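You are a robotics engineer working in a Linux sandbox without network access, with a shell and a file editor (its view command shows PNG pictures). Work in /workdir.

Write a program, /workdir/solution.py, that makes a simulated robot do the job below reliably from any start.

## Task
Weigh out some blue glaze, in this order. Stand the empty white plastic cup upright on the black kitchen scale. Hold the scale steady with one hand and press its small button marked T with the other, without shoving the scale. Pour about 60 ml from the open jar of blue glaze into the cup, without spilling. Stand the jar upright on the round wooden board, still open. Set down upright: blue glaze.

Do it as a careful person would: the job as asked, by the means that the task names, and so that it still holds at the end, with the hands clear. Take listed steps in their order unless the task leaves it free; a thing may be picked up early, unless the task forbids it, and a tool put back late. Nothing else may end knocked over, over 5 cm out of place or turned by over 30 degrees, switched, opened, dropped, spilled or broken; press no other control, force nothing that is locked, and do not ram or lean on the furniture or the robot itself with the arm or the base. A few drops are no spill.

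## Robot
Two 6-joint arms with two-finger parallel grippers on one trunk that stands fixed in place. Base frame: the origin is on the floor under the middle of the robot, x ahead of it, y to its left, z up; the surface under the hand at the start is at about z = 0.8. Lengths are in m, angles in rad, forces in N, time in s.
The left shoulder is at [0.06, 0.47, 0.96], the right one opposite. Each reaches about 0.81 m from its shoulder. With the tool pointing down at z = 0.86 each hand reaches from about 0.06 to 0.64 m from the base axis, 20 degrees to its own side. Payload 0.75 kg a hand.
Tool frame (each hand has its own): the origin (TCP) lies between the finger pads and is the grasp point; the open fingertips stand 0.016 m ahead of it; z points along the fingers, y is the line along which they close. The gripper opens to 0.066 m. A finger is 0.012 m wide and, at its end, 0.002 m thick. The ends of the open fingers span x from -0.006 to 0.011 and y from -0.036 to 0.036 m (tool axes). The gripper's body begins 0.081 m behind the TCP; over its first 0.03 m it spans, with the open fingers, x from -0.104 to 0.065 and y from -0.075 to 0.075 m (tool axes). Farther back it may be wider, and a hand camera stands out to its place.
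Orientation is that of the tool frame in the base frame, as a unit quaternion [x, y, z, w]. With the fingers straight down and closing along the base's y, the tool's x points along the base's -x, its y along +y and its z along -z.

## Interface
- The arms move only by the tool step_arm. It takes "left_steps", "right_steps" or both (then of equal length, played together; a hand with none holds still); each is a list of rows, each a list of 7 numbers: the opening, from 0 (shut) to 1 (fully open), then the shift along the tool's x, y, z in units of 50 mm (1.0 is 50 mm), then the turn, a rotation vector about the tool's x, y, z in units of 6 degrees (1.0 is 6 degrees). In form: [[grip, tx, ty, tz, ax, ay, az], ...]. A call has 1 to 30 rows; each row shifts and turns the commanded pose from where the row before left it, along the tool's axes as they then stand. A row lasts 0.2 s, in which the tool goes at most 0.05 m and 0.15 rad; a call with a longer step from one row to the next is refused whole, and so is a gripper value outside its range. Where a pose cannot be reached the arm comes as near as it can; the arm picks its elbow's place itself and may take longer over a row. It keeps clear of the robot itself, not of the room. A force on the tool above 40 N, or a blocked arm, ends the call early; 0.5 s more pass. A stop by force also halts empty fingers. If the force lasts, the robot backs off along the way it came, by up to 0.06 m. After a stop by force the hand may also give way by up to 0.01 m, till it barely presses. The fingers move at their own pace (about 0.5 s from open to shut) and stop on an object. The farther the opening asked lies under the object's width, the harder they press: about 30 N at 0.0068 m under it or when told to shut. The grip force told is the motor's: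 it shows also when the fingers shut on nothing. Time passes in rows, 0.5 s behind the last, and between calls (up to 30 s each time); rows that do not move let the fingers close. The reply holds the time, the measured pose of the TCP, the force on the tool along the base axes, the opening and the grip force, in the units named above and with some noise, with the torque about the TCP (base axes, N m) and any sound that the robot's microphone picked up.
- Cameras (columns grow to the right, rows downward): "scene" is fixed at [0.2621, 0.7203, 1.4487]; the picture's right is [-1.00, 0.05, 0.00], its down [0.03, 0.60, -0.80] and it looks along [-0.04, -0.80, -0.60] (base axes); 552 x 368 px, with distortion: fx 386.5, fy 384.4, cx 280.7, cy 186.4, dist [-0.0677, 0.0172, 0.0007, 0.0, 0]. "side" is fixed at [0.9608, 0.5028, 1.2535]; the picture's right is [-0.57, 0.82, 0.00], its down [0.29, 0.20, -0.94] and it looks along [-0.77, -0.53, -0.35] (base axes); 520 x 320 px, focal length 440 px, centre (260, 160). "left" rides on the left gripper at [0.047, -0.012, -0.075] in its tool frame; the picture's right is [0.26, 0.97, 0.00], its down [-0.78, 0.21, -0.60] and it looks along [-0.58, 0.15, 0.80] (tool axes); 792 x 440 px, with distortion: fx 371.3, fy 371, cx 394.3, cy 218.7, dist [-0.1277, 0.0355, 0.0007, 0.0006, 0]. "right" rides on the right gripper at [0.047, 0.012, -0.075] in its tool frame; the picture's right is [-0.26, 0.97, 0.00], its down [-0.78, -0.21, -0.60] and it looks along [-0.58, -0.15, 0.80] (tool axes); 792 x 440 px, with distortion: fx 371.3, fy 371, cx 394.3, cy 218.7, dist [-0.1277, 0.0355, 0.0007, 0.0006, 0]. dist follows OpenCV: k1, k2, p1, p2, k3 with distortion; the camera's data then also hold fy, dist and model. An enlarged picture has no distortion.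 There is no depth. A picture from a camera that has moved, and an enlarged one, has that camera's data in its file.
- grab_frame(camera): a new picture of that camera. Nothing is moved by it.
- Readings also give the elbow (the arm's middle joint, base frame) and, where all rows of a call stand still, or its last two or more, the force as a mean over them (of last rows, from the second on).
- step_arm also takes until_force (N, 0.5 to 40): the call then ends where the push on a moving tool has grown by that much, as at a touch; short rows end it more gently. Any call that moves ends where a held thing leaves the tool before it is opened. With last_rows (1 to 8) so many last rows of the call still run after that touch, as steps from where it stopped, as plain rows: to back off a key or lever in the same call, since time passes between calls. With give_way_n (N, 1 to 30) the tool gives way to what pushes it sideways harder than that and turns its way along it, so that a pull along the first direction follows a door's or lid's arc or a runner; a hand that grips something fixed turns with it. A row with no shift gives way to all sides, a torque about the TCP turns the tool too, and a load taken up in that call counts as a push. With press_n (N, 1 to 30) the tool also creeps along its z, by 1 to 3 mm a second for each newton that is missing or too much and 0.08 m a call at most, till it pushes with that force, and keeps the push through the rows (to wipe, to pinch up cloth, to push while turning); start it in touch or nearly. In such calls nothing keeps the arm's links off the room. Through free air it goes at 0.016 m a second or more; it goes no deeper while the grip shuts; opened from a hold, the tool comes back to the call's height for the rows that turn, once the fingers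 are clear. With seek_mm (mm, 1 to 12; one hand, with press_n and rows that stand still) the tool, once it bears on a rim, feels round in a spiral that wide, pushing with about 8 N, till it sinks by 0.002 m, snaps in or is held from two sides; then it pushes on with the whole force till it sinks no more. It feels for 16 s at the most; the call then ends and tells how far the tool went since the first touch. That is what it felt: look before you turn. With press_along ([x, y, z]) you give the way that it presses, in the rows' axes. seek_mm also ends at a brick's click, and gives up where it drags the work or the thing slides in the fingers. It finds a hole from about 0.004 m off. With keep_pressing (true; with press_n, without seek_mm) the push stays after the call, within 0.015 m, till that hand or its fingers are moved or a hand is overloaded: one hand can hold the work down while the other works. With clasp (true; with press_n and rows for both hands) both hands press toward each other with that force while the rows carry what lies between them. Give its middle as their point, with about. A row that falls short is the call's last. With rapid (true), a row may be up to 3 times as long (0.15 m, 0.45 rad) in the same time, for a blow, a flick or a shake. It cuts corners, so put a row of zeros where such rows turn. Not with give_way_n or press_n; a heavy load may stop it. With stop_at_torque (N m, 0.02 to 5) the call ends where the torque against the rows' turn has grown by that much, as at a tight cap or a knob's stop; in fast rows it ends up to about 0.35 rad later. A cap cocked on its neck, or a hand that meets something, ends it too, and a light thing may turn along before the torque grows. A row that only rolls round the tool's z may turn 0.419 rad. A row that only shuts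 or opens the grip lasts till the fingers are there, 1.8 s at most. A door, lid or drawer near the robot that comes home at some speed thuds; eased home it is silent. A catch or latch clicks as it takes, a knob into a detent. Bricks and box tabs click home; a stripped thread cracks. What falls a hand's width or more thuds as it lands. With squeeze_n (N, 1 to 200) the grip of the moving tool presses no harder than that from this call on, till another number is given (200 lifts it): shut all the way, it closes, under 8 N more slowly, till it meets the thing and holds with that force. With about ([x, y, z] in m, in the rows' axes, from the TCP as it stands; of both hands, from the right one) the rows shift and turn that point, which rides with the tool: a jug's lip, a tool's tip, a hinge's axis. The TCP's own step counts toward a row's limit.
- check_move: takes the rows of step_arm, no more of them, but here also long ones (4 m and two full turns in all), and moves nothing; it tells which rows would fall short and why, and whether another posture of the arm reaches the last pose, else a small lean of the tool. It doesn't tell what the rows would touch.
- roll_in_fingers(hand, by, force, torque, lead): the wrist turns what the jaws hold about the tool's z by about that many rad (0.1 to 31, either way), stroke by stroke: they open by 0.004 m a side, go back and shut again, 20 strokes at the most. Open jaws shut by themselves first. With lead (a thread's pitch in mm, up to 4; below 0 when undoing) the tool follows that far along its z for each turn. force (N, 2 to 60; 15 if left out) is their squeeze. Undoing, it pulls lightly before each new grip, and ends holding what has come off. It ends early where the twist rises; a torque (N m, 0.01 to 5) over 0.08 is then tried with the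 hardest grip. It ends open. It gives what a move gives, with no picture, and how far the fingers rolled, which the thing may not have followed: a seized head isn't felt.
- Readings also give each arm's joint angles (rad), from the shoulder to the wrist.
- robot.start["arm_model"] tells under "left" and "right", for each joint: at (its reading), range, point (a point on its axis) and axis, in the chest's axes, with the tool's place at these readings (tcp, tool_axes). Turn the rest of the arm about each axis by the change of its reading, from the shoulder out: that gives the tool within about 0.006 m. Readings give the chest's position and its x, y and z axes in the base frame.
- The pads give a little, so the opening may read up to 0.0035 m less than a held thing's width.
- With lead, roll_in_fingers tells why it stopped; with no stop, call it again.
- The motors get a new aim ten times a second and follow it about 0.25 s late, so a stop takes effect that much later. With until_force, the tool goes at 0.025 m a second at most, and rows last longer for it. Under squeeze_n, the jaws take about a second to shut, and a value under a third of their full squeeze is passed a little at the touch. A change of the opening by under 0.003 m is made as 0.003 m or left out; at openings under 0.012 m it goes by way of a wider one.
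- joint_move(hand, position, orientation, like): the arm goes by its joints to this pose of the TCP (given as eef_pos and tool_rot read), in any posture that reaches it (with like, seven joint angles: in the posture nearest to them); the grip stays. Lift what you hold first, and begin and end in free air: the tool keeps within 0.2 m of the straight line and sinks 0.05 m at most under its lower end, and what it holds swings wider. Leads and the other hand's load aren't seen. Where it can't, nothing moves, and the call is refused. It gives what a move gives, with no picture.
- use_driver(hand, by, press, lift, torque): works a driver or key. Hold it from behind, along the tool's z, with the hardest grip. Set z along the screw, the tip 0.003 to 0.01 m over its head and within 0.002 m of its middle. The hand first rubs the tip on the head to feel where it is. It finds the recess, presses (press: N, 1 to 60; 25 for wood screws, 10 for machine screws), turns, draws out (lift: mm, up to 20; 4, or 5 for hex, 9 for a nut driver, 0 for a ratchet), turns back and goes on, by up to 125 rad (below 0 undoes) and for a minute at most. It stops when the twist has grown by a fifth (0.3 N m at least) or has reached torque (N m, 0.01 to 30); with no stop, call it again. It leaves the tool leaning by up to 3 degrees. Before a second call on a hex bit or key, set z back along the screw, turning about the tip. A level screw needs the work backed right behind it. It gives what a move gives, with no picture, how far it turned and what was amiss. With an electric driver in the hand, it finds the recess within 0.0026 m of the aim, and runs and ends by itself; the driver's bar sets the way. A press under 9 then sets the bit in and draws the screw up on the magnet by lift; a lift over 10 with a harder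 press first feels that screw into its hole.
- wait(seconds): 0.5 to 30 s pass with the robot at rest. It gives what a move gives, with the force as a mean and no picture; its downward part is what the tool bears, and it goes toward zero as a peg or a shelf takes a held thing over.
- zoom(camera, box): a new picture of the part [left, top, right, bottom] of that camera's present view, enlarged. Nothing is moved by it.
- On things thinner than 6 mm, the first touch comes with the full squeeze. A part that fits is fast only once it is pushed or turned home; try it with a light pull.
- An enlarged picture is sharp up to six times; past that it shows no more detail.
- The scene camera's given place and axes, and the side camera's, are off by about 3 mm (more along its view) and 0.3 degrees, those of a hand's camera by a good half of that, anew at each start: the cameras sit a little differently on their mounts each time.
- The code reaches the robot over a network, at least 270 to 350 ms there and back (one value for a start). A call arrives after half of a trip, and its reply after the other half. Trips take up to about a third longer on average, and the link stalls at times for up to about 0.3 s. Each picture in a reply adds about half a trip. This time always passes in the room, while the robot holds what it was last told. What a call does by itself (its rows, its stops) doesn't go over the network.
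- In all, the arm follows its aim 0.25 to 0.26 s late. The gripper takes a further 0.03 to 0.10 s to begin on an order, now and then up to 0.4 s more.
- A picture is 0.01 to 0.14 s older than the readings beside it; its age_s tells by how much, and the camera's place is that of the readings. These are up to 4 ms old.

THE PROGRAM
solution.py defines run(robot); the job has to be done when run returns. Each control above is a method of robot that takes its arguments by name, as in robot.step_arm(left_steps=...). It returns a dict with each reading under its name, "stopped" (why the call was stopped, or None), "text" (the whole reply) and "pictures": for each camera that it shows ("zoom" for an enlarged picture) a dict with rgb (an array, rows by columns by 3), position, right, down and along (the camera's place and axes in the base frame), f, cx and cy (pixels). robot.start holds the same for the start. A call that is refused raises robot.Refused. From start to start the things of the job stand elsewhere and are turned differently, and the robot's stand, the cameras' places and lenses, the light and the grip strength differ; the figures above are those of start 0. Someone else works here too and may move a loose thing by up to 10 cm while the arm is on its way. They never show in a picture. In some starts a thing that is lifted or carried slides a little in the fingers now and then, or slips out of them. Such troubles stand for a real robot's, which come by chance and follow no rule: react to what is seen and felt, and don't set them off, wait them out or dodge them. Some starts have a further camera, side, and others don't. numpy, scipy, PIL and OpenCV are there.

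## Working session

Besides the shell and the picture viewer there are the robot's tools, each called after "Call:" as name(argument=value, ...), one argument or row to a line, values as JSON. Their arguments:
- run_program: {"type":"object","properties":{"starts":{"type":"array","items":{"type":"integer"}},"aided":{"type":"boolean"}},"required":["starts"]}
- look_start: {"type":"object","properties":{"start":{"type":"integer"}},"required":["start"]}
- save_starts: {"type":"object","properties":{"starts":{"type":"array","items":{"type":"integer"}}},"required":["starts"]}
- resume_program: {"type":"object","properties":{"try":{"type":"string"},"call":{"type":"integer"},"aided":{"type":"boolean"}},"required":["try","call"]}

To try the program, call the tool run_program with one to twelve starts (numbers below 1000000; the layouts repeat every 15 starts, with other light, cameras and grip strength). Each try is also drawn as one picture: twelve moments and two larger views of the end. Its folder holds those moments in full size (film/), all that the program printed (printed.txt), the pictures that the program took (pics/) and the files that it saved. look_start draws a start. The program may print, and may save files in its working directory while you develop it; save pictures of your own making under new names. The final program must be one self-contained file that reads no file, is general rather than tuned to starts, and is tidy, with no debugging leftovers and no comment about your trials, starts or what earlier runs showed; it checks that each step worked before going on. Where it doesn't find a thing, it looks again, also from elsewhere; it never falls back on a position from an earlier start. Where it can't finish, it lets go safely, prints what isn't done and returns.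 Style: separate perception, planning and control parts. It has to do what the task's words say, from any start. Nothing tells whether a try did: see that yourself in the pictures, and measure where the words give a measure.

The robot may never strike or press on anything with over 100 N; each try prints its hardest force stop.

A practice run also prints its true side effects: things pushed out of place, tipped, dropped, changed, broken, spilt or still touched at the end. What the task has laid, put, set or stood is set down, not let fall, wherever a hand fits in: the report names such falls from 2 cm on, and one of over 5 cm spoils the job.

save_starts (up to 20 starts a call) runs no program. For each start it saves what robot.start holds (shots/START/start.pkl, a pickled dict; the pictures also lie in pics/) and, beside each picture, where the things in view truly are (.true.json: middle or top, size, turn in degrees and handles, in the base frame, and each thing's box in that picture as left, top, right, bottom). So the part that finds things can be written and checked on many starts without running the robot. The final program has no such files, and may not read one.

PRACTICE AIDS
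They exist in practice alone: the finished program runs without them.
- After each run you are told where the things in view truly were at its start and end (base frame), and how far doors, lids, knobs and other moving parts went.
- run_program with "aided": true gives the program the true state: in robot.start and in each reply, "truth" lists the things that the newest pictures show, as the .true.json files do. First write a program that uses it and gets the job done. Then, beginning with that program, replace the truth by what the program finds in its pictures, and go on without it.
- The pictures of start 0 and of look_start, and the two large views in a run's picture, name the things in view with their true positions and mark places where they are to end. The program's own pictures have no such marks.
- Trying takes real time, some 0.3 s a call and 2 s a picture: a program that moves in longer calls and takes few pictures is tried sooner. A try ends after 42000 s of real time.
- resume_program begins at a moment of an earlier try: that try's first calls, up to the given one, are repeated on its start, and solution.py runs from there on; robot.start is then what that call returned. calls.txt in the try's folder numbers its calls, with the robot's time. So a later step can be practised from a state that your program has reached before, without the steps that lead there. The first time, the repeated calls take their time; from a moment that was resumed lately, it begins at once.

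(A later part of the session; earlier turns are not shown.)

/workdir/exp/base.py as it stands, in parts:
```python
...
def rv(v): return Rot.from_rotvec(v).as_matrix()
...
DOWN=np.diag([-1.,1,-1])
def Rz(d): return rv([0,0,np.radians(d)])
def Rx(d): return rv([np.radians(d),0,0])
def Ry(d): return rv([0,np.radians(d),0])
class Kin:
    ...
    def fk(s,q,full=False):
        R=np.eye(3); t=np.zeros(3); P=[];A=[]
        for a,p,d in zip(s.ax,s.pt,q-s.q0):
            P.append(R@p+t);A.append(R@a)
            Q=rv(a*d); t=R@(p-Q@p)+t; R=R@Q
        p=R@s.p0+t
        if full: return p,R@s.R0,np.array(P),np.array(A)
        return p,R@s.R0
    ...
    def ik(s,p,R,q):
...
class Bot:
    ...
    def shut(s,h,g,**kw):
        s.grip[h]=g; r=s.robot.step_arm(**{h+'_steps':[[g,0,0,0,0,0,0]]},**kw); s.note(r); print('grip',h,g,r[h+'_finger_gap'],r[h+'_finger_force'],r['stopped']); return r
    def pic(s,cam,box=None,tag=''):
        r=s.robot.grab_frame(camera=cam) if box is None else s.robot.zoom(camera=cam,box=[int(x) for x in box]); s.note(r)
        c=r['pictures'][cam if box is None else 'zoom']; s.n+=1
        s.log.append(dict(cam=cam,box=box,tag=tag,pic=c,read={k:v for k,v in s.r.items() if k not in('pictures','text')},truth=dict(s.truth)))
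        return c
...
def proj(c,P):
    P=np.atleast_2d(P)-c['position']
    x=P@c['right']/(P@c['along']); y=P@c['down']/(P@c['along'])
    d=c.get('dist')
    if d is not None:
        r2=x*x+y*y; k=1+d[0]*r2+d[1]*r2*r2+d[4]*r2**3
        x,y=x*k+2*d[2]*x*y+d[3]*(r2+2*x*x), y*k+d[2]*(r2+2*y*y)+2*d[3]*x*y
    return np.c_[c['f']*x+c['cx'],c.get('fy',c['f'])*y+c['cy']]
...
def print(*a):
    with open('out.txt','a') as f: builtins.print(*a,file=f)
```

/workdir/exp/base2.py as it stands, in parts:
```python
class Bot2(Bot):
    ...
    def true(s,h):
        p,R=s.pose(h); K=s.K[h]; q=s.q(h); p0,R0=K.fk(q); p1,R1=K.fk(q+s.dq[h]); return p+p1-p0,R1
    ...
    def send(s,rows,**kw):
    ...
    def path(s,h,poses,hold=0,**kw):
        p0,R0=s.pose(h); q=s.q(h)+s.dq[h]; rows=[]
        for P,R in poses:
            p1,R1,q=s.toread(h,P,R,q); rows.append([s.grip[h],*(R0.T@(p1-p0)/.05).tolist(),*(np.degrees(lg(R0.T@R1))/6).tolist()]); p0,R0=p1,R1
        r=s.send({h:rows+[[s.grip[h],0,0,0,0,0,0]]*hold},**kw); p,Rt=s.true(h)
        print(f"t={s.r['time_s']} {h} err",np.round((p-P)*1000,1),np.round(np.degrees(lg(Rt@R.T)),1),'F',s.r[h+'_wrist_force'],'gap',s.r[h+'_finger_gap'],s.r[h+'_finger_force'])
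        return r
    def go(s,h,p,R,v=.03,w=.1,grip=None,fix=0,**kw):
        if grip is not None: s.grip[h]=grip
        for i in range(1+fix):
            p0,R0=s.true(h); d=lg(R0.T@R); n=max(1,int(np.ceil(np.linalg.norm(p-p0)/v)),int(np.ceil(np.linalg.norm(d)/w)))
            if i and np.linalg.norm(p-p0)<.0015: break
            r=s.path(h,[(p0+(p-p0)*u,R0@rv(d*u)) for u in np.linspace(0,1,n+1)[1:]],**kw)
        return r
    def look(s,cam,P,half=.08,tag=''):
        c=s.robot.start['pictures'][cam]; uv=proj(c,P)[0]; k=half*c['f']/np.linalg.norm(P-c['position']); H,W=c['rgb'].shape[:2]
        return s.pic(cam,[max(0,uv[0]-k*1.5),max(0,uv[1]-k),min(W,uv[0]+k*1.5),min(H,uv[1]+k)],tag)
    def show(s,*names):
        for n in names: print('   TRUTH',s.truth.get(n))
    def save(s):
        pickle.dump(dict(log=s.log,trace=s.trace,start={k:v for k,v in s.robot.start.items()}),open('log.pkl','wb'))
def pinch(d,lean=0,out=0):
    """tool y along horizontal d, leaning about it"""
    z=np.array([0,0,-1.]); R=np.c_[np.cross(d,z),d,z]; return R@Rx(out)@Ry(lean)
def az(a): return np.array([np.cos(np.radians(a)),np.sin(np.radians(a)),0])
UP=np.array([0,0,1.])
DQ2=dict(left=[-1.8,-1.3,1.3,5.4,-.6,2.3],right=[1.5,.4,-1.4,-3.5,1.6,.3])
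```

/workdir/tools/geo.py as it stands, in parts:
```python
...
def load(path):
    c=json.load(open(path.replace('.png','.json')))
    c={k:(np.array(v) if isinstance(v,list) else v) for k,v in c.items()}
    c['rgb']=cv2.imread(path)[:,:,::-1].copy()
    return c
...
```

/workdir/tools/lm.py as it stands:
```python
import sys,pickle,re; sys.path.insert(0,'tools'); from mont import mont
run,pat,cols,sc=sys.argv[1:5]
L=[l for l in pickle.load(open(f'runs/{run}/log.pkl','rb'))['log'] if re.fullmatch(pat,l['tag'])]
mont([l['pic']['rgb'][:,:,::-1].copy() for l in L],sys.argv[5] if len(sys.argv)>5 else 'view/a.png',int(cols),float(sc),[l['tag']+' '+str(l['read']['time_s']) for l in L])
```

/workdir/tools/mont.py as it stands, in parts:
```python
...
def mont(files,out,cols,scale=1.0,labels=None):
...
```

View /workdir/view/a.png

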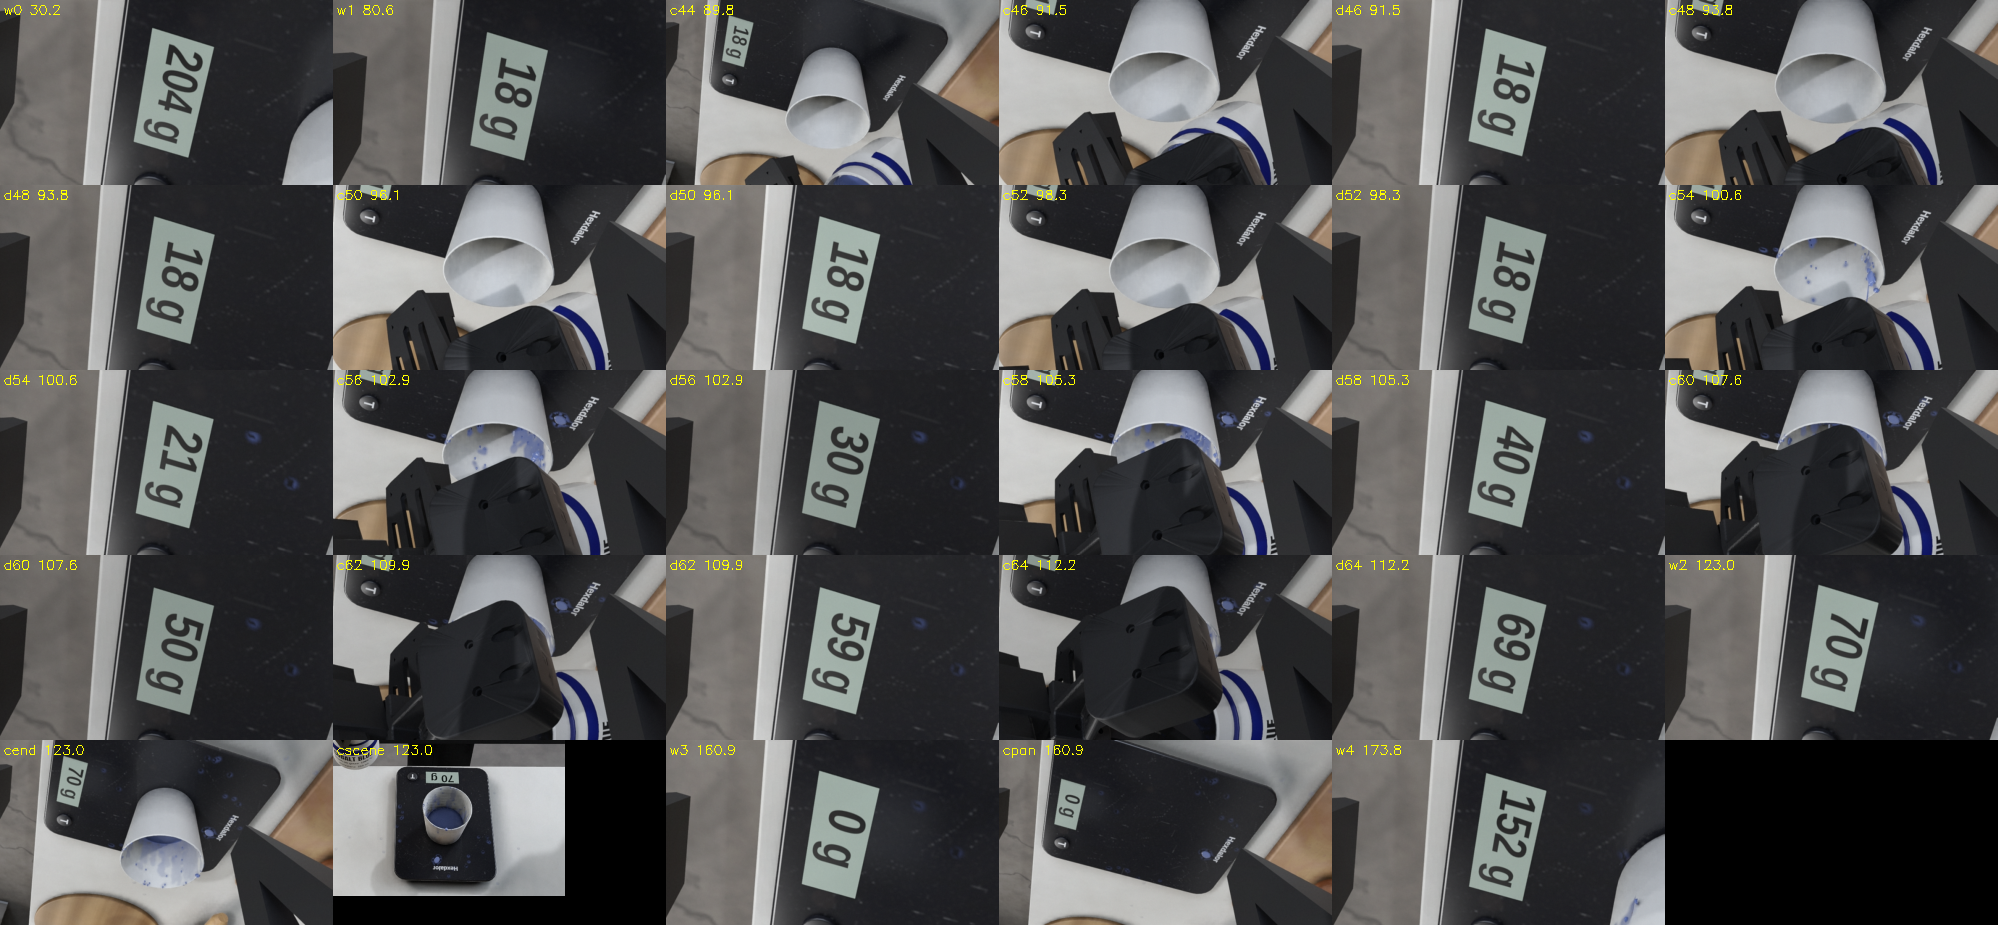

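```bash
cd /workdir; cat > /tmp/lag.py <<'E'
exec(open('exp/base.py').read().split('import builtins')[0])
for h in ('left','right'):
  E=[];M=[];G=[]
  for run in ['011_start2','012_start2']:
    D=pickle.load(open(f'runs/{run}/log.pkl','rb'))
    K=Kin(D['start'],h); prev=None
    for t in D['trace']:
        if h not in t['hands']: continue
        q=np.array(t['read'][h+'_joint angles'])[K.ix]; p,R=t['cmd'][h]
        pm=np.array(t['read'][h+'_eef_pos']); p0,R0=K.fk(q)
        qc,e=K.ik(p+p0-pm,R,q)
        if prev is not None: E.append(qc-q); M.append(q-prev); G.append(t['read'][h+'_finger_gap'])
        prev=q
  E=np.degrees(E);M=np.degrees(M);G=np.array(G)
  for j in range(6):
    print(h,j,' | '.join(f'{n}: n={m.sum()} '+str(np.round(np.percentile(E[m,j],[10,50,90]),2)) for n,m in(('neg',M[:,j]<-.3),('pos',M[:,j]>.3)) if m.any()))
for s in range(0,20,3):
    st=pickle.load(open(f'shots/{s}/start.pkl','rb')); h='left'; c=st['pictures'][h]; R=Rot.from_quat(st[h+'_tool_rot']).as_matrix()
    print(s,R.T@(c['position']-st[h+'_eef_pos']),R.T@c['along'],c['f'],c['cx'],c['cy'],c['rgb'].shape,c.get('dist'),st['pictures']['scene']['rgb'].shape)
print(c.keys()); print(D['start']['arm_model']['right']); print(D['trace'][5]['read']['text'])
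E
python3 /tmp/lag.py
```

```text
left 0 neg: n=7 [-0.11 -0.03  0.02] | pos: n=8 [0.04 0.12 0.19]
left 1 neg: n=19 [-1.85 -0.79 -0.47] | pos: n=23 [0.52 0.89 1.04]
left 2 neg: n=22 [-0.88 -0.57 -0.12] | pos: n=23 [-0.11  0.23  0.55]
left 3 neg: n=8 [-0.41 -0.26 -0.14] | pos: n=14 [-0.34 -0.12  0.35]
left 4 neg: n=24 [-0.49 -0.16  0.03] | pos: n=19 [-0.16  0.3   0.59]
left 5 neg: n=19 [-0.4   0.04  0.15] | pos: n=12 [-0.05  0.26  0.46]
right 0 neg: n=7 [-0.25 -0.2  -0.12] | pos: n=30 [0.09 0.16 0.22]
right 1 neg: n=14 [-2.26 -1.5  -0.89] | pos: n=33 [-0.11  0.17  0.74]
right 2 neg: n=20 [-0.64 -0.33  0.29] | pos: n=40 [0.28 0.63 1.01]
right 3 neg: n=38 [-0.88 -0.66 -0.12] | pos: n=11 [-0.09  0.06  0.34]
right 4 neg: n=27 [-0.66 -0.28  0.02] | pos: n=29 [-0.38  0.    0.35]
right 5 neg: n=19 [-0.31 -0.14 -0.05] | pos: n=43 [0.02 0.44 0.74]
0 [ 0.0469 -0.013  -0.0754] [-0.5776  0.1528  0.8019] 371.3 394.3 218.7 (440, 792, 3) [-0.1277  0.0355  0.0007  0.0006  0.    ] (368, 552, 3)
3 [ 0.0468 -0.0131 -0.0749] [-0.5779  0.1518  0.8018] 371.3 394.3 218.7 (440, 792, 3) [-0.1277  0.0355  0.0007  0.0006  0.    ] (368, 552, 3)
6 [ 0.048  -0.0123 -0.0755] [-0.5784  0.1518  0.8015] 371.3 394.3 218.7 (440, 792, 3) [-0.1277  0.0355  0.0007  0.0006  0.    ] (368, 552, 3)
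9 [ 0.048  -0.0125 -0.0756] [-0.5773  0.1537  0.8018] 371.3 394.3 218.7 (440, 792, 3) [-0.1277  0.0355  0.0007  0.0006  0.    ] (368, 552, 3)
12 [ 0.0475 -0.0129 -0.0754] [-0.5774  0.1538  0.8018] 371.3 394.3 218.7 (440, 792, 3) [-0.1277  0.0355  0.0007  0.0006  0.    ] (368, 552, 3)
15 [ 0.0469 -0.012  -0.075 ] [-0.5782  0.1525  0.8014] 371.3 394.3 218.7 (440, 792, 3) [-0.1277  0.0355  0.0007  0.0006  0.    ] (368, 552, 3)
18 [ 0.0465 -0.012  -0.0754] [-0.5777  0.1524  0.8019] 371.3 394.3 218.7 (440, 792, 3) [-0.1277  0.0355  0.0007  0.0006  0.    ] (368, 552, 3)
dict_keys(['position', 'right', 'down', 'along', 'f', 'cx', 'cy', 'fy', 'dist', 'model', 'age_s', 'rgb'])
{'at': [0.86778, 0.0658, 0.0, 1.4186, 0.00192, 1.66871, 0.86464], 'range': [[-3.05433, 3.05433], [-1.81514, 1.22173], [0.0, 0.0], [0.03491, 3.10669], [-3.05433, 3.05433], [-1.8326, 2.19911], [-3.05433, 3.05433]], 'point': [[0.06, -0.47, -0.048], [0.06, -0.47, 0.0], [0.06, -0.47, 0.0], [0.1112, -0.4096, 0.2954], [0.24, -0.2576, 0.3127], [0.3044, -0.1816, 0.3213], [0.3035, -0.1824, 0.2166]], 'axis': [[0.0, 0.0, 1.0], [-0.7629, 0.6466, 0.0], [0.0, 0.0, 0.0], [-0.7629, 0.6466, 0.0], [0.6442, 0.76, 0.0863], [-0.763, 0.6464, 0.0018], [-0.0088, -0.0076, -0.9999]], 'slides': [False, False, False, False, False, False, False], 'tcp': [0.3027, -0.1831, 0.1216], 'tool_axes': [[-1.0, -0.0025, 0.0081], [-0.0025, 1.0, -0.0076], [-0.008, -0.0076, -0.9999]]}
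time_s: 17.4
left_eef_pos: [0.3311, 0.155, 1.0372]
left_tool_rot: [0.73, 0.676, -0.072, 0.066]
left_wrist_force: [6.9, -6.5, 1.2]
left_ft_torque: [0.2, 0.1, 0.0]
left_finger_gap: 0.066
left_finger_force: 0.1
left_joint angles: [0.789, 0.101, 0.0, 1.534, 0.15, 1.379, -0.878]
left_elbow: [0.1231, 0.4059, 1.252]
right_eef_pos: [0.3285, -0.1933, 0.92]
right_tool_rot: [-0.553, 0.83, -0.064, 0.034]
right_wrist_force: [0.4, 1.0, -11.2]
right_ft_torque: [0.16, -0.3, 0.1]
right_finger_gap: 0.0035
right_finger_force: 9.0
right_joint angles: [0.873, 0.164, 0.0, 1.85, -0.159, 1.103, -0.234]
right_elbow: [0.1292, -0.387, 1.246]
right joints allow a turn about the tool's z of: [3.142, -2.793]
chest position: [-0.0, -0.0002, 0.9598]
chest axes: [[1.0, 0.0, 0.0], [0.0, 1.0, 0.0], [0.0, 0.0, 1.0]]
```

```bash
cd /workdir; cat > exp/e8.py <<'E'
def run(robot):
    b=Bot2(robot,DQ2); T=b.truth
    def C(n): b.pic('scene'); return np.array(T[n].get('centre',T[n].get('top')))
    b.go('right',np.array([.25,-.36,1.05]),DOWN@Rz(-40))
    b.go('left',np.array([.36,.32,.87]),DOWN@Rz(0)@Ry(0))
    for g in (1,.75,.5,.25,0): b.shut('left',g); b.pic('left',tag='g%d'%(g*100))
    b.shut('left',.5); b.go('left',np.array([.33,.28,1.0]),DOWN)
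    d=az(120); R=rv(np.cross(UP,d)*np.radians(6))@pinch(d); h='left'
    for z in (.09,.05,.03,0):
        cup=C('mixing cup'); g=np.array([*cup[:2],.872])+d*.0385-R[:,0]*.003
        b.go(h,g+UP*z,R,fix=2,grip=.5,v=.015); b.pic(h,tag='cup%d'%(z*100))
    b.shut(h,0,squeeze_n=12); b.pic(h,tag='cupshut')
    b.go(h,g+UP*.04,R,v=.015,fix=1); b.pic(h,tag='cuplift'); pan=C('scale pan'); g2=g+pan-np.array([*cup[:2],.8])
    b.go(h,g2+UP*.02,R,fix=1); b.pic(h,tag='cuppan'); b.go(h,g2,R,v=.005,fix=1)
    b.shut(h,.4); b.go(h,g2-R[:,2]*.08,R,v=.015,fix=1); b.pic(h,tag='cupleft')
    sc=C('scale'); Y=Rz(T['scale']['yaw'])
    R=Rx(-20)@DOWN
    for k,(x,y) in enumerate([(-.06,.099),(-.079,0)]):
        spot=sc+Y@np.array([x,y,.009]); g=spot-R[:,2]*.016-R[:,0]*.003
        b.go(h,g+UP*.09,R,grip=0.,fix=1); b.go(h,g+UP*.012,R,v=.01,fix=2); b.pic(h,tag='hold%d'%k)
        for i in range(12):
            b.send({h:[[0,*(R.T@UP*-.0025/.05),0,0,0]]}); F=b.r[h+'_wrist_force']
            if F[2]>11: break
        print(i,F,b.true(h)[0]-g); b.look('scene',sc,.12,'holds%d'%k); b.go(h,g+UP*.09,R)
    b.go('left',np.array([.3,.3,1.05]),DOWN)
    h='right'; d=az(160); R=rv(np.cross(UP,d)*np.radians(12))@pinch(d,0)
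    for z in (.09,.05,.03,0):
        jar=C('blue glaze jar'); g=np.array([*jar[:2],.883])-d*.0305-R[:,0]*.005
        b.go(h,g+UP*z,R,fix=2,grip=.4,v=.015); b.pic(h,tag='jar%d'%(z*100))
    b.shut(h,0,squeeze_n=5); b.shut(h,0,squeeze_n=200); b.pic(h,tag='jarshut')
    b.go(h,g+UP*.03,R,v=.01,fix=1); b.pic(h,tag='jarlift'); g2=g+C('wooden bat')+UP*.004-[*jar[:2],.8]
    b.go(h,g2+UP*.025,R,v=.012,fix=1); b.pic(h,tag='jarboard'); b.go(h,g2+UP*.008,R,v=.005,fix=1)
    for i in range(8):
        b.send({h:[[0,*(R.T@UP*-.0025/.05),0,0,0]]}); print(i,b.r[h+'_wrist_force'],b.true(h)[0]-g2,b.r[h+'_finger_gap'])
    b.shut(h,.15); b.shut(h,.3); b.go(h,g2+UP*.06,R,v=.01); b.pic(h,tag='jarleft'); b.show('blue glaze jar')
    b.save()
E
cat exp/base.py exp/base2.py exp/e8.py > solution.py
```

```text
(no output)
```

Call:
run_program(
  starts=[2],
  aided=true,
)

```text
start 2: the program ran to its end; ended at 130 s after 111 calls; force stops 0; side effects: none; picture: runs/013_start2/film.png
truly, at the start (base frame, m): mixing cup middle [0.297, 0.18, 0.838], turned -114.0 degrees; scale pan top [0.391, -0.032, 0.818], turned -91.0 degrees; scale middle [0.373, -0.032, 0.809], turned -91.0 degrees; scale tare button middle [0.286, -0.085, 0.819], slid to -0.0 (shut 0.0, open 0.002); blue glaze jar middle [0.304, -0.183, 0.841], turned 85.0 degrees; wooden bat middle [0.375, -0.36, 0.804], turned -90.0 degrees; rolling pin middle [0.535, -0.34, 0.828], turned -90.0 degrees; large ball of soft clay middle [0.6, 0.06, 0.834]; small ball of soft clay middle [0.61, -0.055, 0.831]; clay board middle [0.605, 0.0, 0.806], turned -88.0 degrees; wooden rib middle [0.58, 0.222, 0.803], turned -20.0 degrees; cut-out clay disc middle [0.63, -0.33, 0.809], turned -90.0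 degrees
truly, at the end (base frame, m): mixing cup middle [0.391, -0.031, 0.856], turned -110.0 degrees; scale pan top [0.391, -0.032, 0.818], turned -91.0 degrees; scale middle [0.373, -0.032, 0.809], turned -91.0 degrees; scale tare button middle [0.286, -0.085, 0.819], slid to -0.0 (shut 0.0, open 0.002); blue glaze jar middle [0.377, -0.358, 0.849], turned 85.0 degrees; wooden bat middle [0.375, -0.36, 0.804], turned -90.0 degrees; rolling pin middle [0.535, -0.34, 0.828], turned -90.0 degrees; blue glaze jar lid middle [0.35, -0.56, 0.807], turned -90.0 degrees; cut-out clay disc middle [0.65, -0.35, 0.809], turned -90.0 degrees; scrap dish middle [0.65, -0.33, 0.818], turned -90.0 degrees; bisque test tile middle [0.52, -0.62, 0.804], turned -90.0 degrees; pierced leather-hard cup middle [0.67, -0.5, 0.845], turned -50.0 degrees; cordless drill middle [0.608, 0.399, 0.893], turned 10.0 degrees; wooden rib middle [0.58, 0.222, 0.803], turned -20.0 degrees; small ball of soft clay middle [0.61, -0.055, 0.831]; bisque test tile middle [0.52, -0.72, 0.804], turned -90.0 degrees
truly, parts that move: scale tare button slides from 0 (shut) to 2 (open) mm: -0 at the start, -0 to -0 on the way, -0 at the end; wheel speed dial turns from 0 (shut) to 240 (open) degrees: 0 at the start, 0 to 0 on the way, 0 at the end
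```

```bash
cd /workdir; python3 tools/lm.py 013_start2 '.+' 5 .5; tail -17 runs/013_start2/out.txt; grep -E "^[0-9]+ \[" runs/013_start2/out.txt | head -2
```

```text
t=106.1 right err [-0.5 -1.2  0.7] [-0.  0. -0.] F [3.3, 2.2, -7.7] gap 0.0033 23.8
t=111.2 right err [1.1 5.3 0.9] [1.5 0.4 0. ] F [11.1, 5.7, -2.9] gap 0.0033 23.2
t=112.2 right err [0.5 0.6 0.1] [ 0.4 -0.1  0.2] F [13.3, 5.1, -3.2] gap 0.0033 23.0
t=114.4 right err [ 1.8 -0.9 10.7] [ 0.5 -1.7 -0.2] F [1.8, 0.8, 2.7] gap 0.0033 23.2
t=115.8 right err [-0.3 -1.4  0.1] [-0.1 -0.1 -0.2] F [-2.4, -1.3, 2.9] gap 0.0033 22.5
0 [1.6, 0.1, 4.1] [-0.0006 -0.0007  0.0051] 0.0033
1 [0.4, -0.9, 3.5] [-0.0001 -0.0001  0.0032] 0.0033
2 [1.6, 0.0, 4.9] [ 0.0001 -0.0002  0.0014] 0.0033
3 [1.7, -1.3, 4.1] [ 0.0003  0.     -0.0012] 0.0033
4 [1.2, 0.5, 5.9] [ 0.0001  0.0002 -0.0038] 0.0033
5 [1.7, -0.5, 11.8] [ 0.0008  0.0004 -0.0041] 0.0033
6 [1.3, 1.1, 16.1] [ 0.0015  0.0004 -0.0041] 0.0034
7 [-0.2, -0.6, 17.6] [ 0.0025  0.001  -0.0042] 0.0034
grip right 0.15 0.0104 0.5 None
grip right 0.3 0.0195 0.0 None
t=129.2 right err [ -3.7  -0.9 -13.4] [-0.6  1.9 -0.1] F [1.2, 0.2, -9.9] gap 0.0195 0.1
   TRUTH {'name': 'blue glaze jar', 'centre': [0.377, -0.358, 0.849], 'size': [0.076, 0.076, 0.083], 'yaw': 85.0, 'tilt': 0, 'foot_top_z': [0.808, 0.891]}
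6 [4.4, -4.1, 12.7] [ 0.001  -0.0004  0.0047]
4 [-1.7, 2.2, 13.9] [0.     0.0001 0.0037]
```

View /workdir/view/a.png

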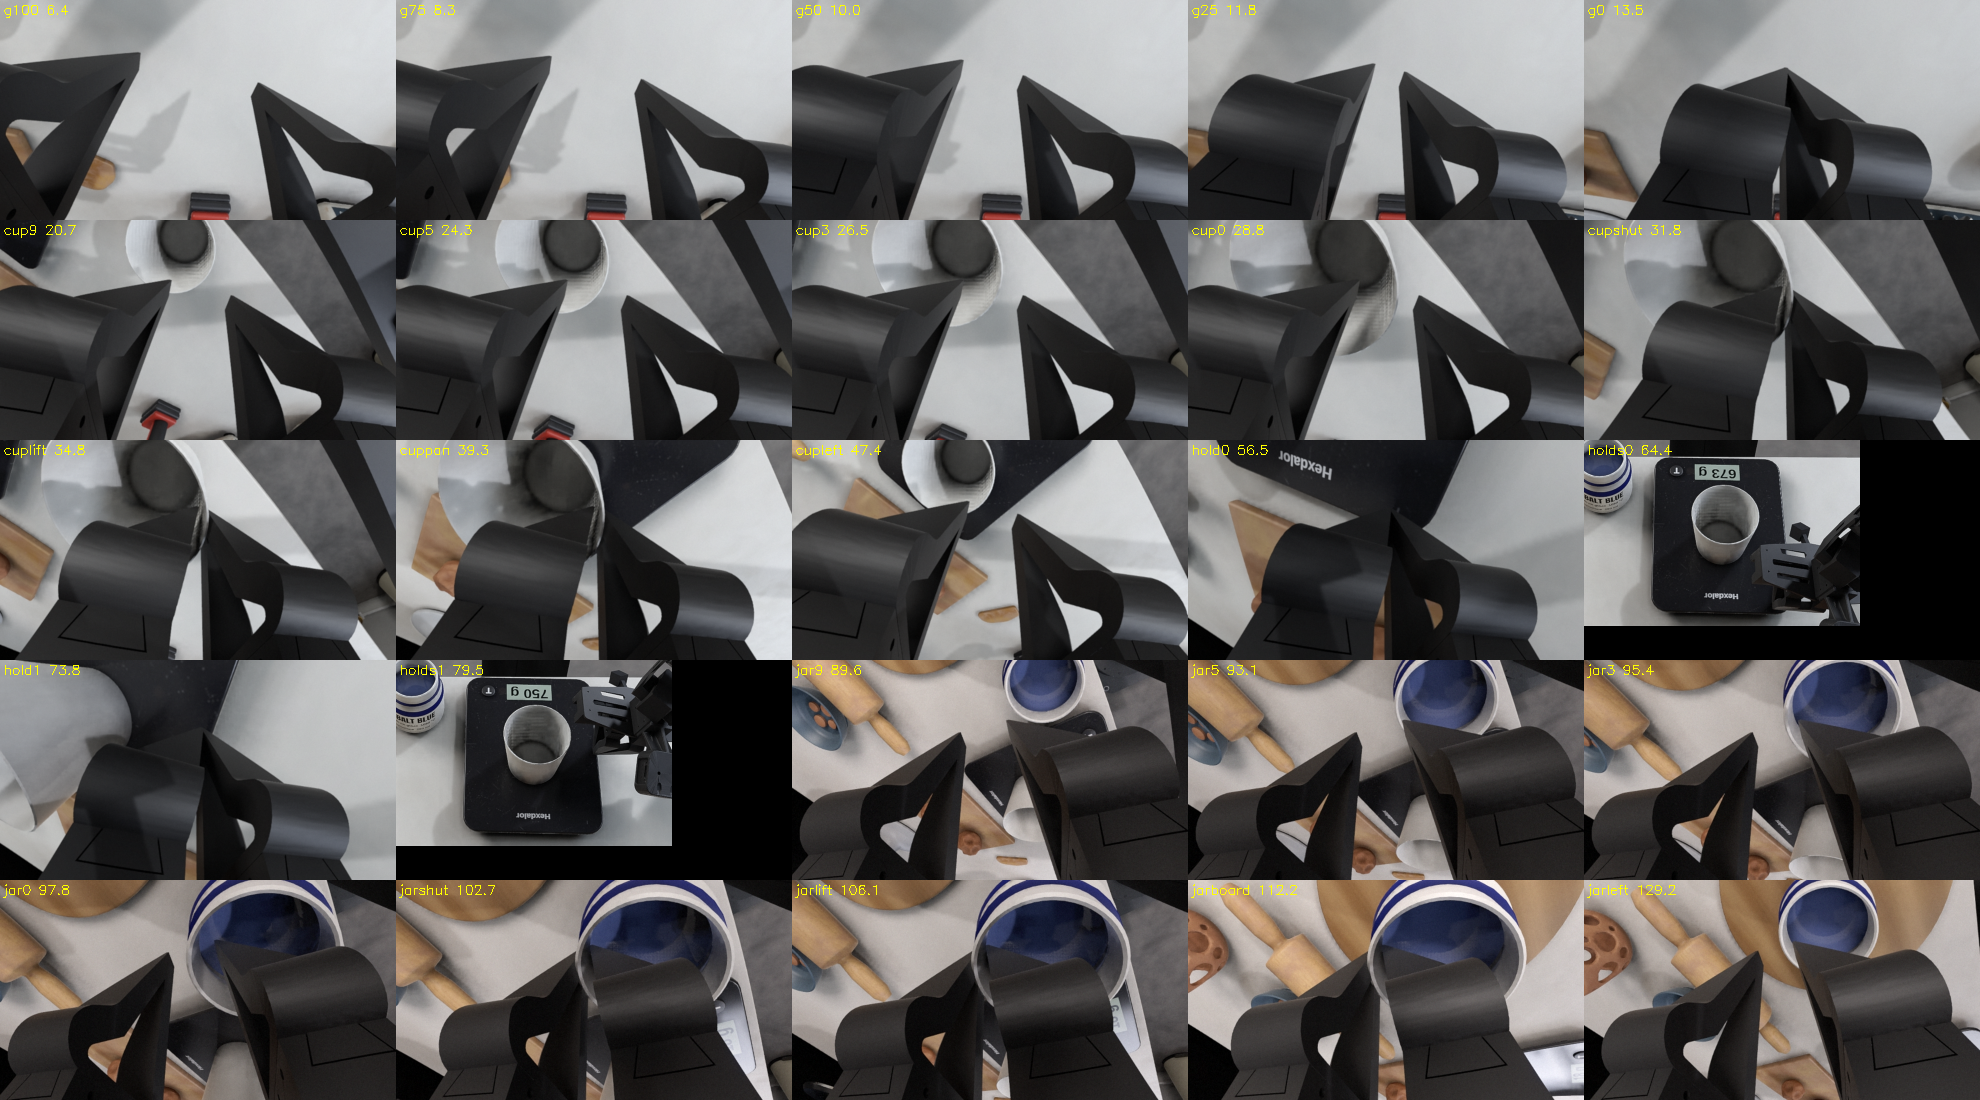

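```bash
cd /workdir; cat > exp/e9.py <<'E'
def run(robot):
    b=Bot2(robot,DQ2)
    b.go('right',np.array([.25,-.40,1.1]),DOWN@Rz(-40))
    cam=robot.start['pictures']['scene']['position']; P=np.array([.42,.13,1.0]); v=P-cam; v[2]*=.8; v/=np.linalg.norm(v)
    z=np.cross(v,np.cross(-UP,v)); z/=np.linalg.norm(z)
    for k,(a,g) in enumerate([(0,1),(0,0),(90,0),(-90,1),(-150,.5)]):
        R=np.c_[-v,np.cross(z,-v),z]; R=np.c_[-v,np.cross(z,-v),z]
        R=Ry(0)@np.c_[v,np.cross(z,v),z]@Rz(a)
        P2=np.array([.25,.15,1.0])
        b.go('left',P2,R,grip=g,hold=3); p,R=b.true('left'); b.look('scene',p-R[:,2]*.1,.14,'h%d'%k)
    b.save()
E
cat exp/base.py exp/base2.py exp/e9.py > solution.py
```

```text
(no output)
```

Call:
run_program(
  starts=[2],
  aided=true,
)

```text
start 2: the program ran to its end; ended at 27 s after 12 calls; force stops 0; side effects: none; picture: runs/014_start2/film.png
truly, at the start (base frame, m): mixing cup middle [0.297, 0.18, 0.838], turned -114.0 degrees; scale pan top [0.391, -0.032, 0.818], turned -91.0 degrees; scale middle [0.373, -0.032, 0.809], turned -91.0 degrees; scale tare button middle [0.286, -0.085, 0.819], slid to -0.0 (shut 0.0, open 0.002); blue glaze jar middle [0.304, -0.183, 0.841], turned 85.0 degrees; wooden bat middle [0.375, -0.36, 0.804], turned -90.0 degrees; rolling pin middle [0.535, -0.34, 0.828], turned -90.0 degrees; large ball of soft clay middle [0.6, 0.06, 0.834]; small ball of soft clay middle [0.61, -0.055, 0.831]; clay board middle [0.605, 0.0, 0.806], turned -88.0 degrees; wooden rib middle [0.58, 0.222, 0.803], turned -20.0 degrees; cut-out clay disc middle [0.63, -0.33, 0.809], turned -90.0 degrees
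truly, at the end (base frame, m): mixing cup middle [0.297, 0.18, 0.838], turned -114.0 degrees; scale pan top [0.391, -0.032, 0.818], turned -91.0 degrees; scale middle [0.373, -0.032, 0.809], turned -91.0 degrees; scale tare button middle [0.286, -0.085, 0.819], slid to -0.0 (shut 0.0, open 0.002); blue glaze jar middle [0.304, -0.183, 0.841], turned 85.0 degrees; wooden bat middle [0.375, -0.36, 0.804], turned -90.0 degrees; blue glaze jar lid middle [0.35, -0.56, 0.807], turned -90.0 degrees; wooden rib middle [0.58, 0.222, 0.803], turned -20.0 degrees; rolling pin middle [0.535, -0.34, 0.828], turned -90.0 degrees; large ball of soft clay middle [0.6, 0.06, 0.834]; clay board middle [0.605, 0.0, 0.806], turned -88.0 degrees; small ball of soft clay middle [0.61, -0.055, 0.831]
truly, parts that move: scale tare button slides from 0 (shut) to 2 (open) mm: -0 at the start, -0 to -0 on the way, -0 at the end
```

```bash
cd /workdir; cat > /tmp/hm.py <<'E'
exec(open('exp/base.py').read().split('import builtins')[0])
import sys; sys.path.insert(0,'tools'); from geo import circ,draw; from mont import mont
D=pickle.load(open('runs/014_start2/log.pkl','rb')); K=Kin(D['start'],'left'); dq=np.radians([-1.8,-1.3,1.3,5.4,-.6,2.3]); ims=[]
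for l in D['log']:
    q=np.array(l['read']['left_joint angles'])[K.ix]; p,R,JP,JA=K.fk(q+dq,True); c=l['pic']; g=l['read']['left_finger_gap']/2
    S=[]
    for s in(1,-1): S+=[(.002,s*(g+.002),.010,.007),(.002,s*(g+.004),-.004,.009),(0,s*(g+.008),-.022,.013),(0,s*(g+.012),-.043,.018),(0,s*(g+.015),-.066,.024)]
    S+=[(0,y,-.103,.027) for y in(-.05,-.017,.017,.05)]+[(-.08,0,-.107,.03),(-.045,0,-.125,.022),(.05,-.012,-.085,.018),(0,0,-.145,.035),(0,0,-.2,.035)]
    im=np.ascontiguousarray((255*(c['rgb'][:,:,::-1]/255.)**.6).astype(np.uint8)); im=cv2.resize(im,None,fx=1.5,fy=1.5)
    for x,y,z,r in S:
        P=p+R@[x,y,z]; uv=proj(c,P)[0]*1.5; cv2.circle(im,tuple(uv.astype(int)),int(1.5*r*c['f']/np.linalg.norm(P-c['position'])),(0,255,0),1)
    ims.append(im)
mont(ims,'view/a.png',3,.8)
E
python3 /tmp/hm.py; cat runs/014_start2/out.txt
```

```text
t=2.3 right err [ 2.7  2.5 -0.5] [0.4 0.  0.1] F [8.7, 4.4, 5.4] gap 0.066 0.1
t=6.0 left err [ 0.1 -0.5 -2. ] [0.8 0.1 0.3] F [2.2, -13.0, 0.5] gap 0.066 0.1
t=8.2 left err [-0.5 -0.5 -0. ] [-0.4 -0.  -0.2] F [3.6, -9.9, -0.5] gap 0.0 17.9
t=13.3 left err [-0.5  1.9 -0.4] [0.1 0.1 0.1] F [0.2, -4.1, -4.4] gap 0.0 18.3
t=22.5 left err [-0.8  1.   0.8] [ 0.2 -0.1 -0.4] F [-0.2, 0.2, -4.3] gap 0.066 0.0
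IK miss left 0.0025527280314822623
IK miss left 0.03131183106123456
IK miss left 0.060058737825415986
IK miss left 0.08879329118609183
IK miss left 0.11751544314298162
IK miss left 0.14622525522534152
IK miss left 0.17492289804498712
IK miss left 0.20360865001324677
IK miss left 0.23228289522655013
IK miss left 0.2609461205275106
IK miss left 0.28959891175085156
t=26.8 left err [-0.   0.1  2.2] [ 34.9 -22.5 -36.5] F [-1.2, -2.3, -0.9] gap 0.033 0.1
```

View /workdir/view/a.png

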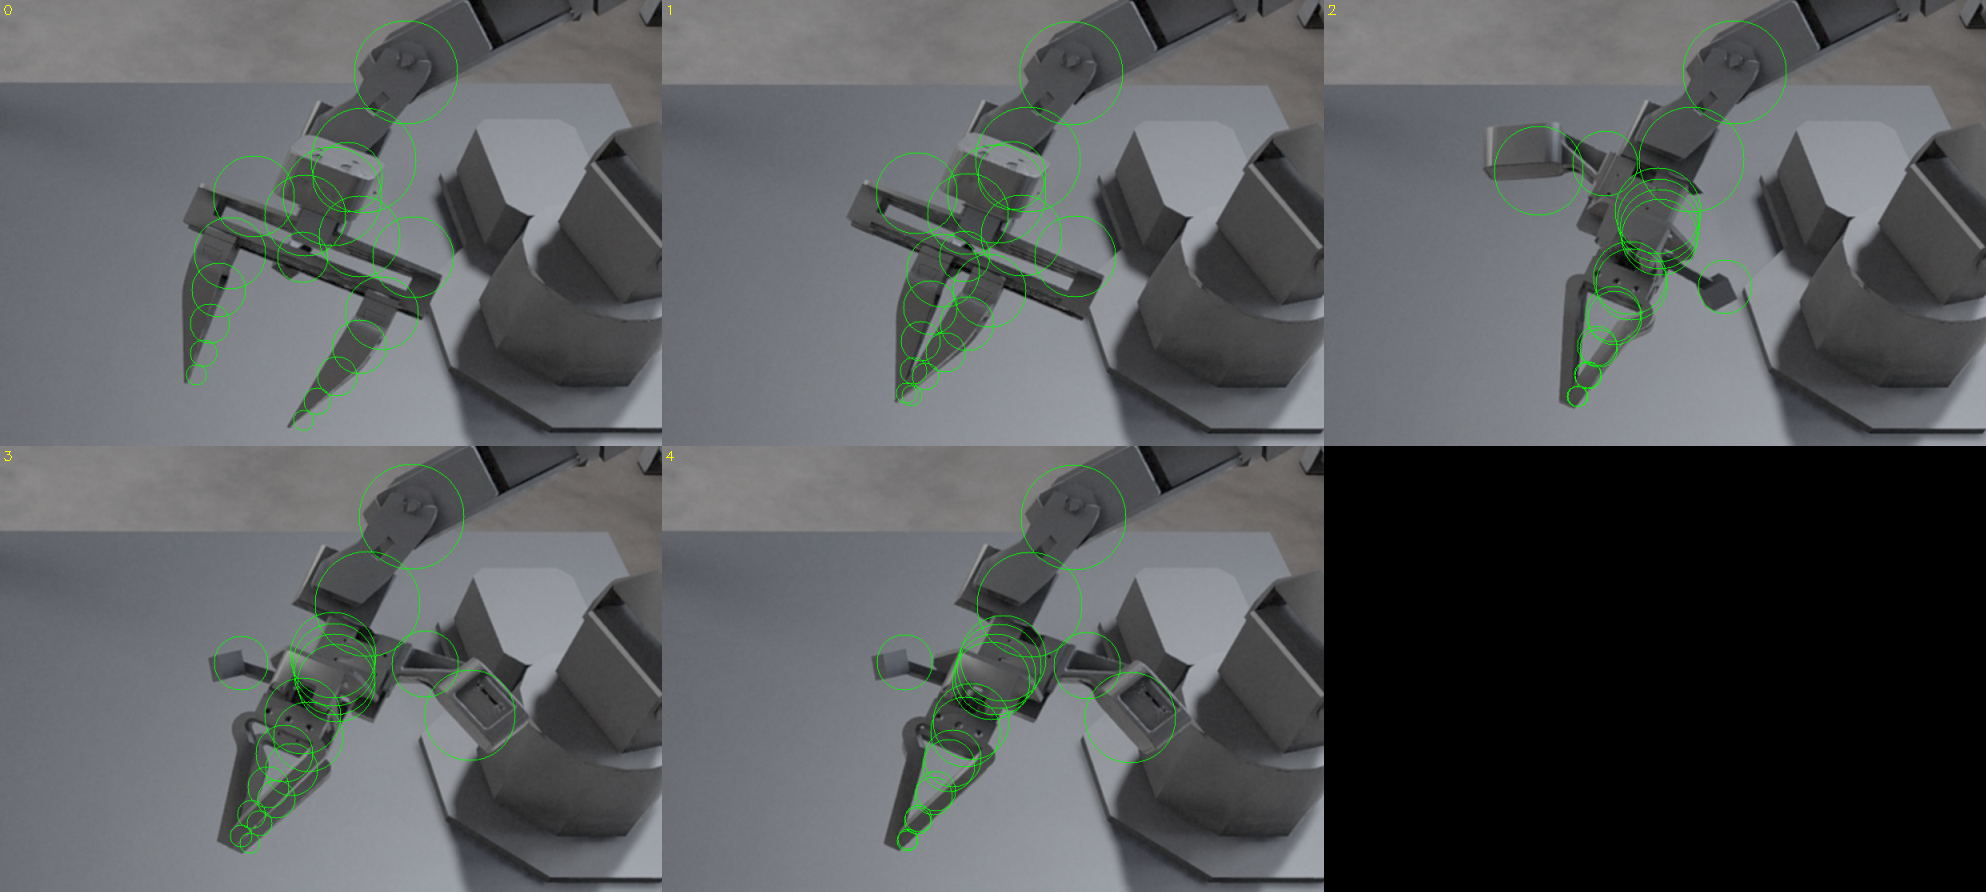

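```bash
cd /workdir; cat > /tmp/fm.py <<'E'
exec(open('exp/base.py').read().split('import builtins')[0])
import sys; sys.path.insert(0,'tools'); from mont import mont
from scipy.optimize import minimize
D=pickle.load(open('runs/013_start2/log.pkl','rb')); L=[l for l in D['log'] if l['tag'].startswith('g')]
c=L[0]['pic']; R=Rot.from_quat(L[0]['read']['left_tool_rot']).as_matrix(); o=R.T@(c['position']-L[0]['read']['left_eef_pos'])
st=6; u,v=np.meshgrid(np.arange(0,792,st),np.arange(0,440,st))
xy=cv2.undistortPoints(np.c_[u.ravel(),v.ravel()].astype(float)[:,None],np.array([[c['f'],0,c['cx']],[0,c['fy'],c['cy']],[0,0,1]]),np.array(c['dist']))[:,0]
ray=(xy[:,:1]*c['right']+xy[:,1:]*c['down']+c['along'])@R; ray/=np.linalg.norm(ray,axis=1)[:,None]
M=[]
for l in L:
    im=l['pic']['rgb'].astype(int); m=((im.max(2)<125)&(np.ptp(im,axis=2)<25)).astype(np.uint8); m=cv2.morphologyEx(m,cv2.MORPH_CLOSE,np.ones((9,9)))
    n,lab,s,_=cv2.connectedComponentsWithStats(m); m=np.isin(lab,np.where(s[:,4]>9000)[0][1:]).astype(np.uint8); m=cv2.dilate(m,np.ones((7,7)))
    M.append(m[::st,::st].ravel()>0)
def sd(S,g):
    C=np.vstack([np.c_[S[:,0],s*(g/2+S[:,1]),S[:,2]] for s in(1,-1)])-o; r=np.r_[S[:,3],S[:,3]]; d=np.linalg.norm(C,axis=1)
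    return (np.arccos(np.clip(ray@(C/d[:,None]).T,-1,1))-np.arcsin(np.clip(r/d,0,.99))).min(1)
S0=np.array([(.006,.002,.012,.005),(-.002,.002,.011,.006),(.003,.003,.002,.009),(.003,.004,-.008,.012),(.002,.006,-.02,.016),(.002,.008,-.033,.02),(0,.009,-.048,.025),(.022,.008,-.055,.012),(.022,.02,-.055,.012),(0,.012,-.066,.025)])
def loss(x):
    S=x.reshape(-1,4)/1e3; t=0
    for l,m in zip(L,M):
        d=sd(S,l['read']['left_finger_gap']); t+=40*np.maximum(d[m],0).sum()+np.minimum(np.maximum(-d[~m],0),.1).sum()
    return t+.02*((x-S0.ravel()*1e3)**2).sum()
r=minimize(loss,S0.ravel()*1e3,method='L-BFGS-B',options=dict(eps=.05,maxiter=60)); S=np.round(r.x.reshape(-1,4)); print(S,r.fun); S=S/1e3
ims=[]
for l in L:
    d=sd(S,l['read']['left_finger_gap']).reshape(u.shape); m=cv2.resize(d,None,fx=st,fy=st)[3:443,3:]<0; im=l['pic']['rgb'][:,:,::-1].copy()
    cv2.drawContours(im,cv2.findContours(m.astype(np.uint8),cv2.RETR_LIST,cv2.CHAIN_APPROX_NONE)[0],-1,(0,0,255),1); ims.append(im)
l=[l for l in D['log'] if l['tag']=='cup5'][0]; ims.append(l['pic']['rgb'][:,:,::-1].copy())
mont(ims,'view/a.png',3,.8)
E
python3 /tmp/fm.py
```

```text
[[  7.   1.  13.   5.]
 [ -2.   4.  10.   6.]
 [  5.   5.   3.   9.]
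 [  3.   9.  -7.  12.]
 [ -0.  15. -18.  17.]
 [  1.  15. -25.  18.]
 [-11.  10. -41.  14.]
 [ 22.  13. -51.  10.]
 [ 17.  22. -55.  14.]
 [ 11.  10. -70.  19.]] 216.0551280433819
```

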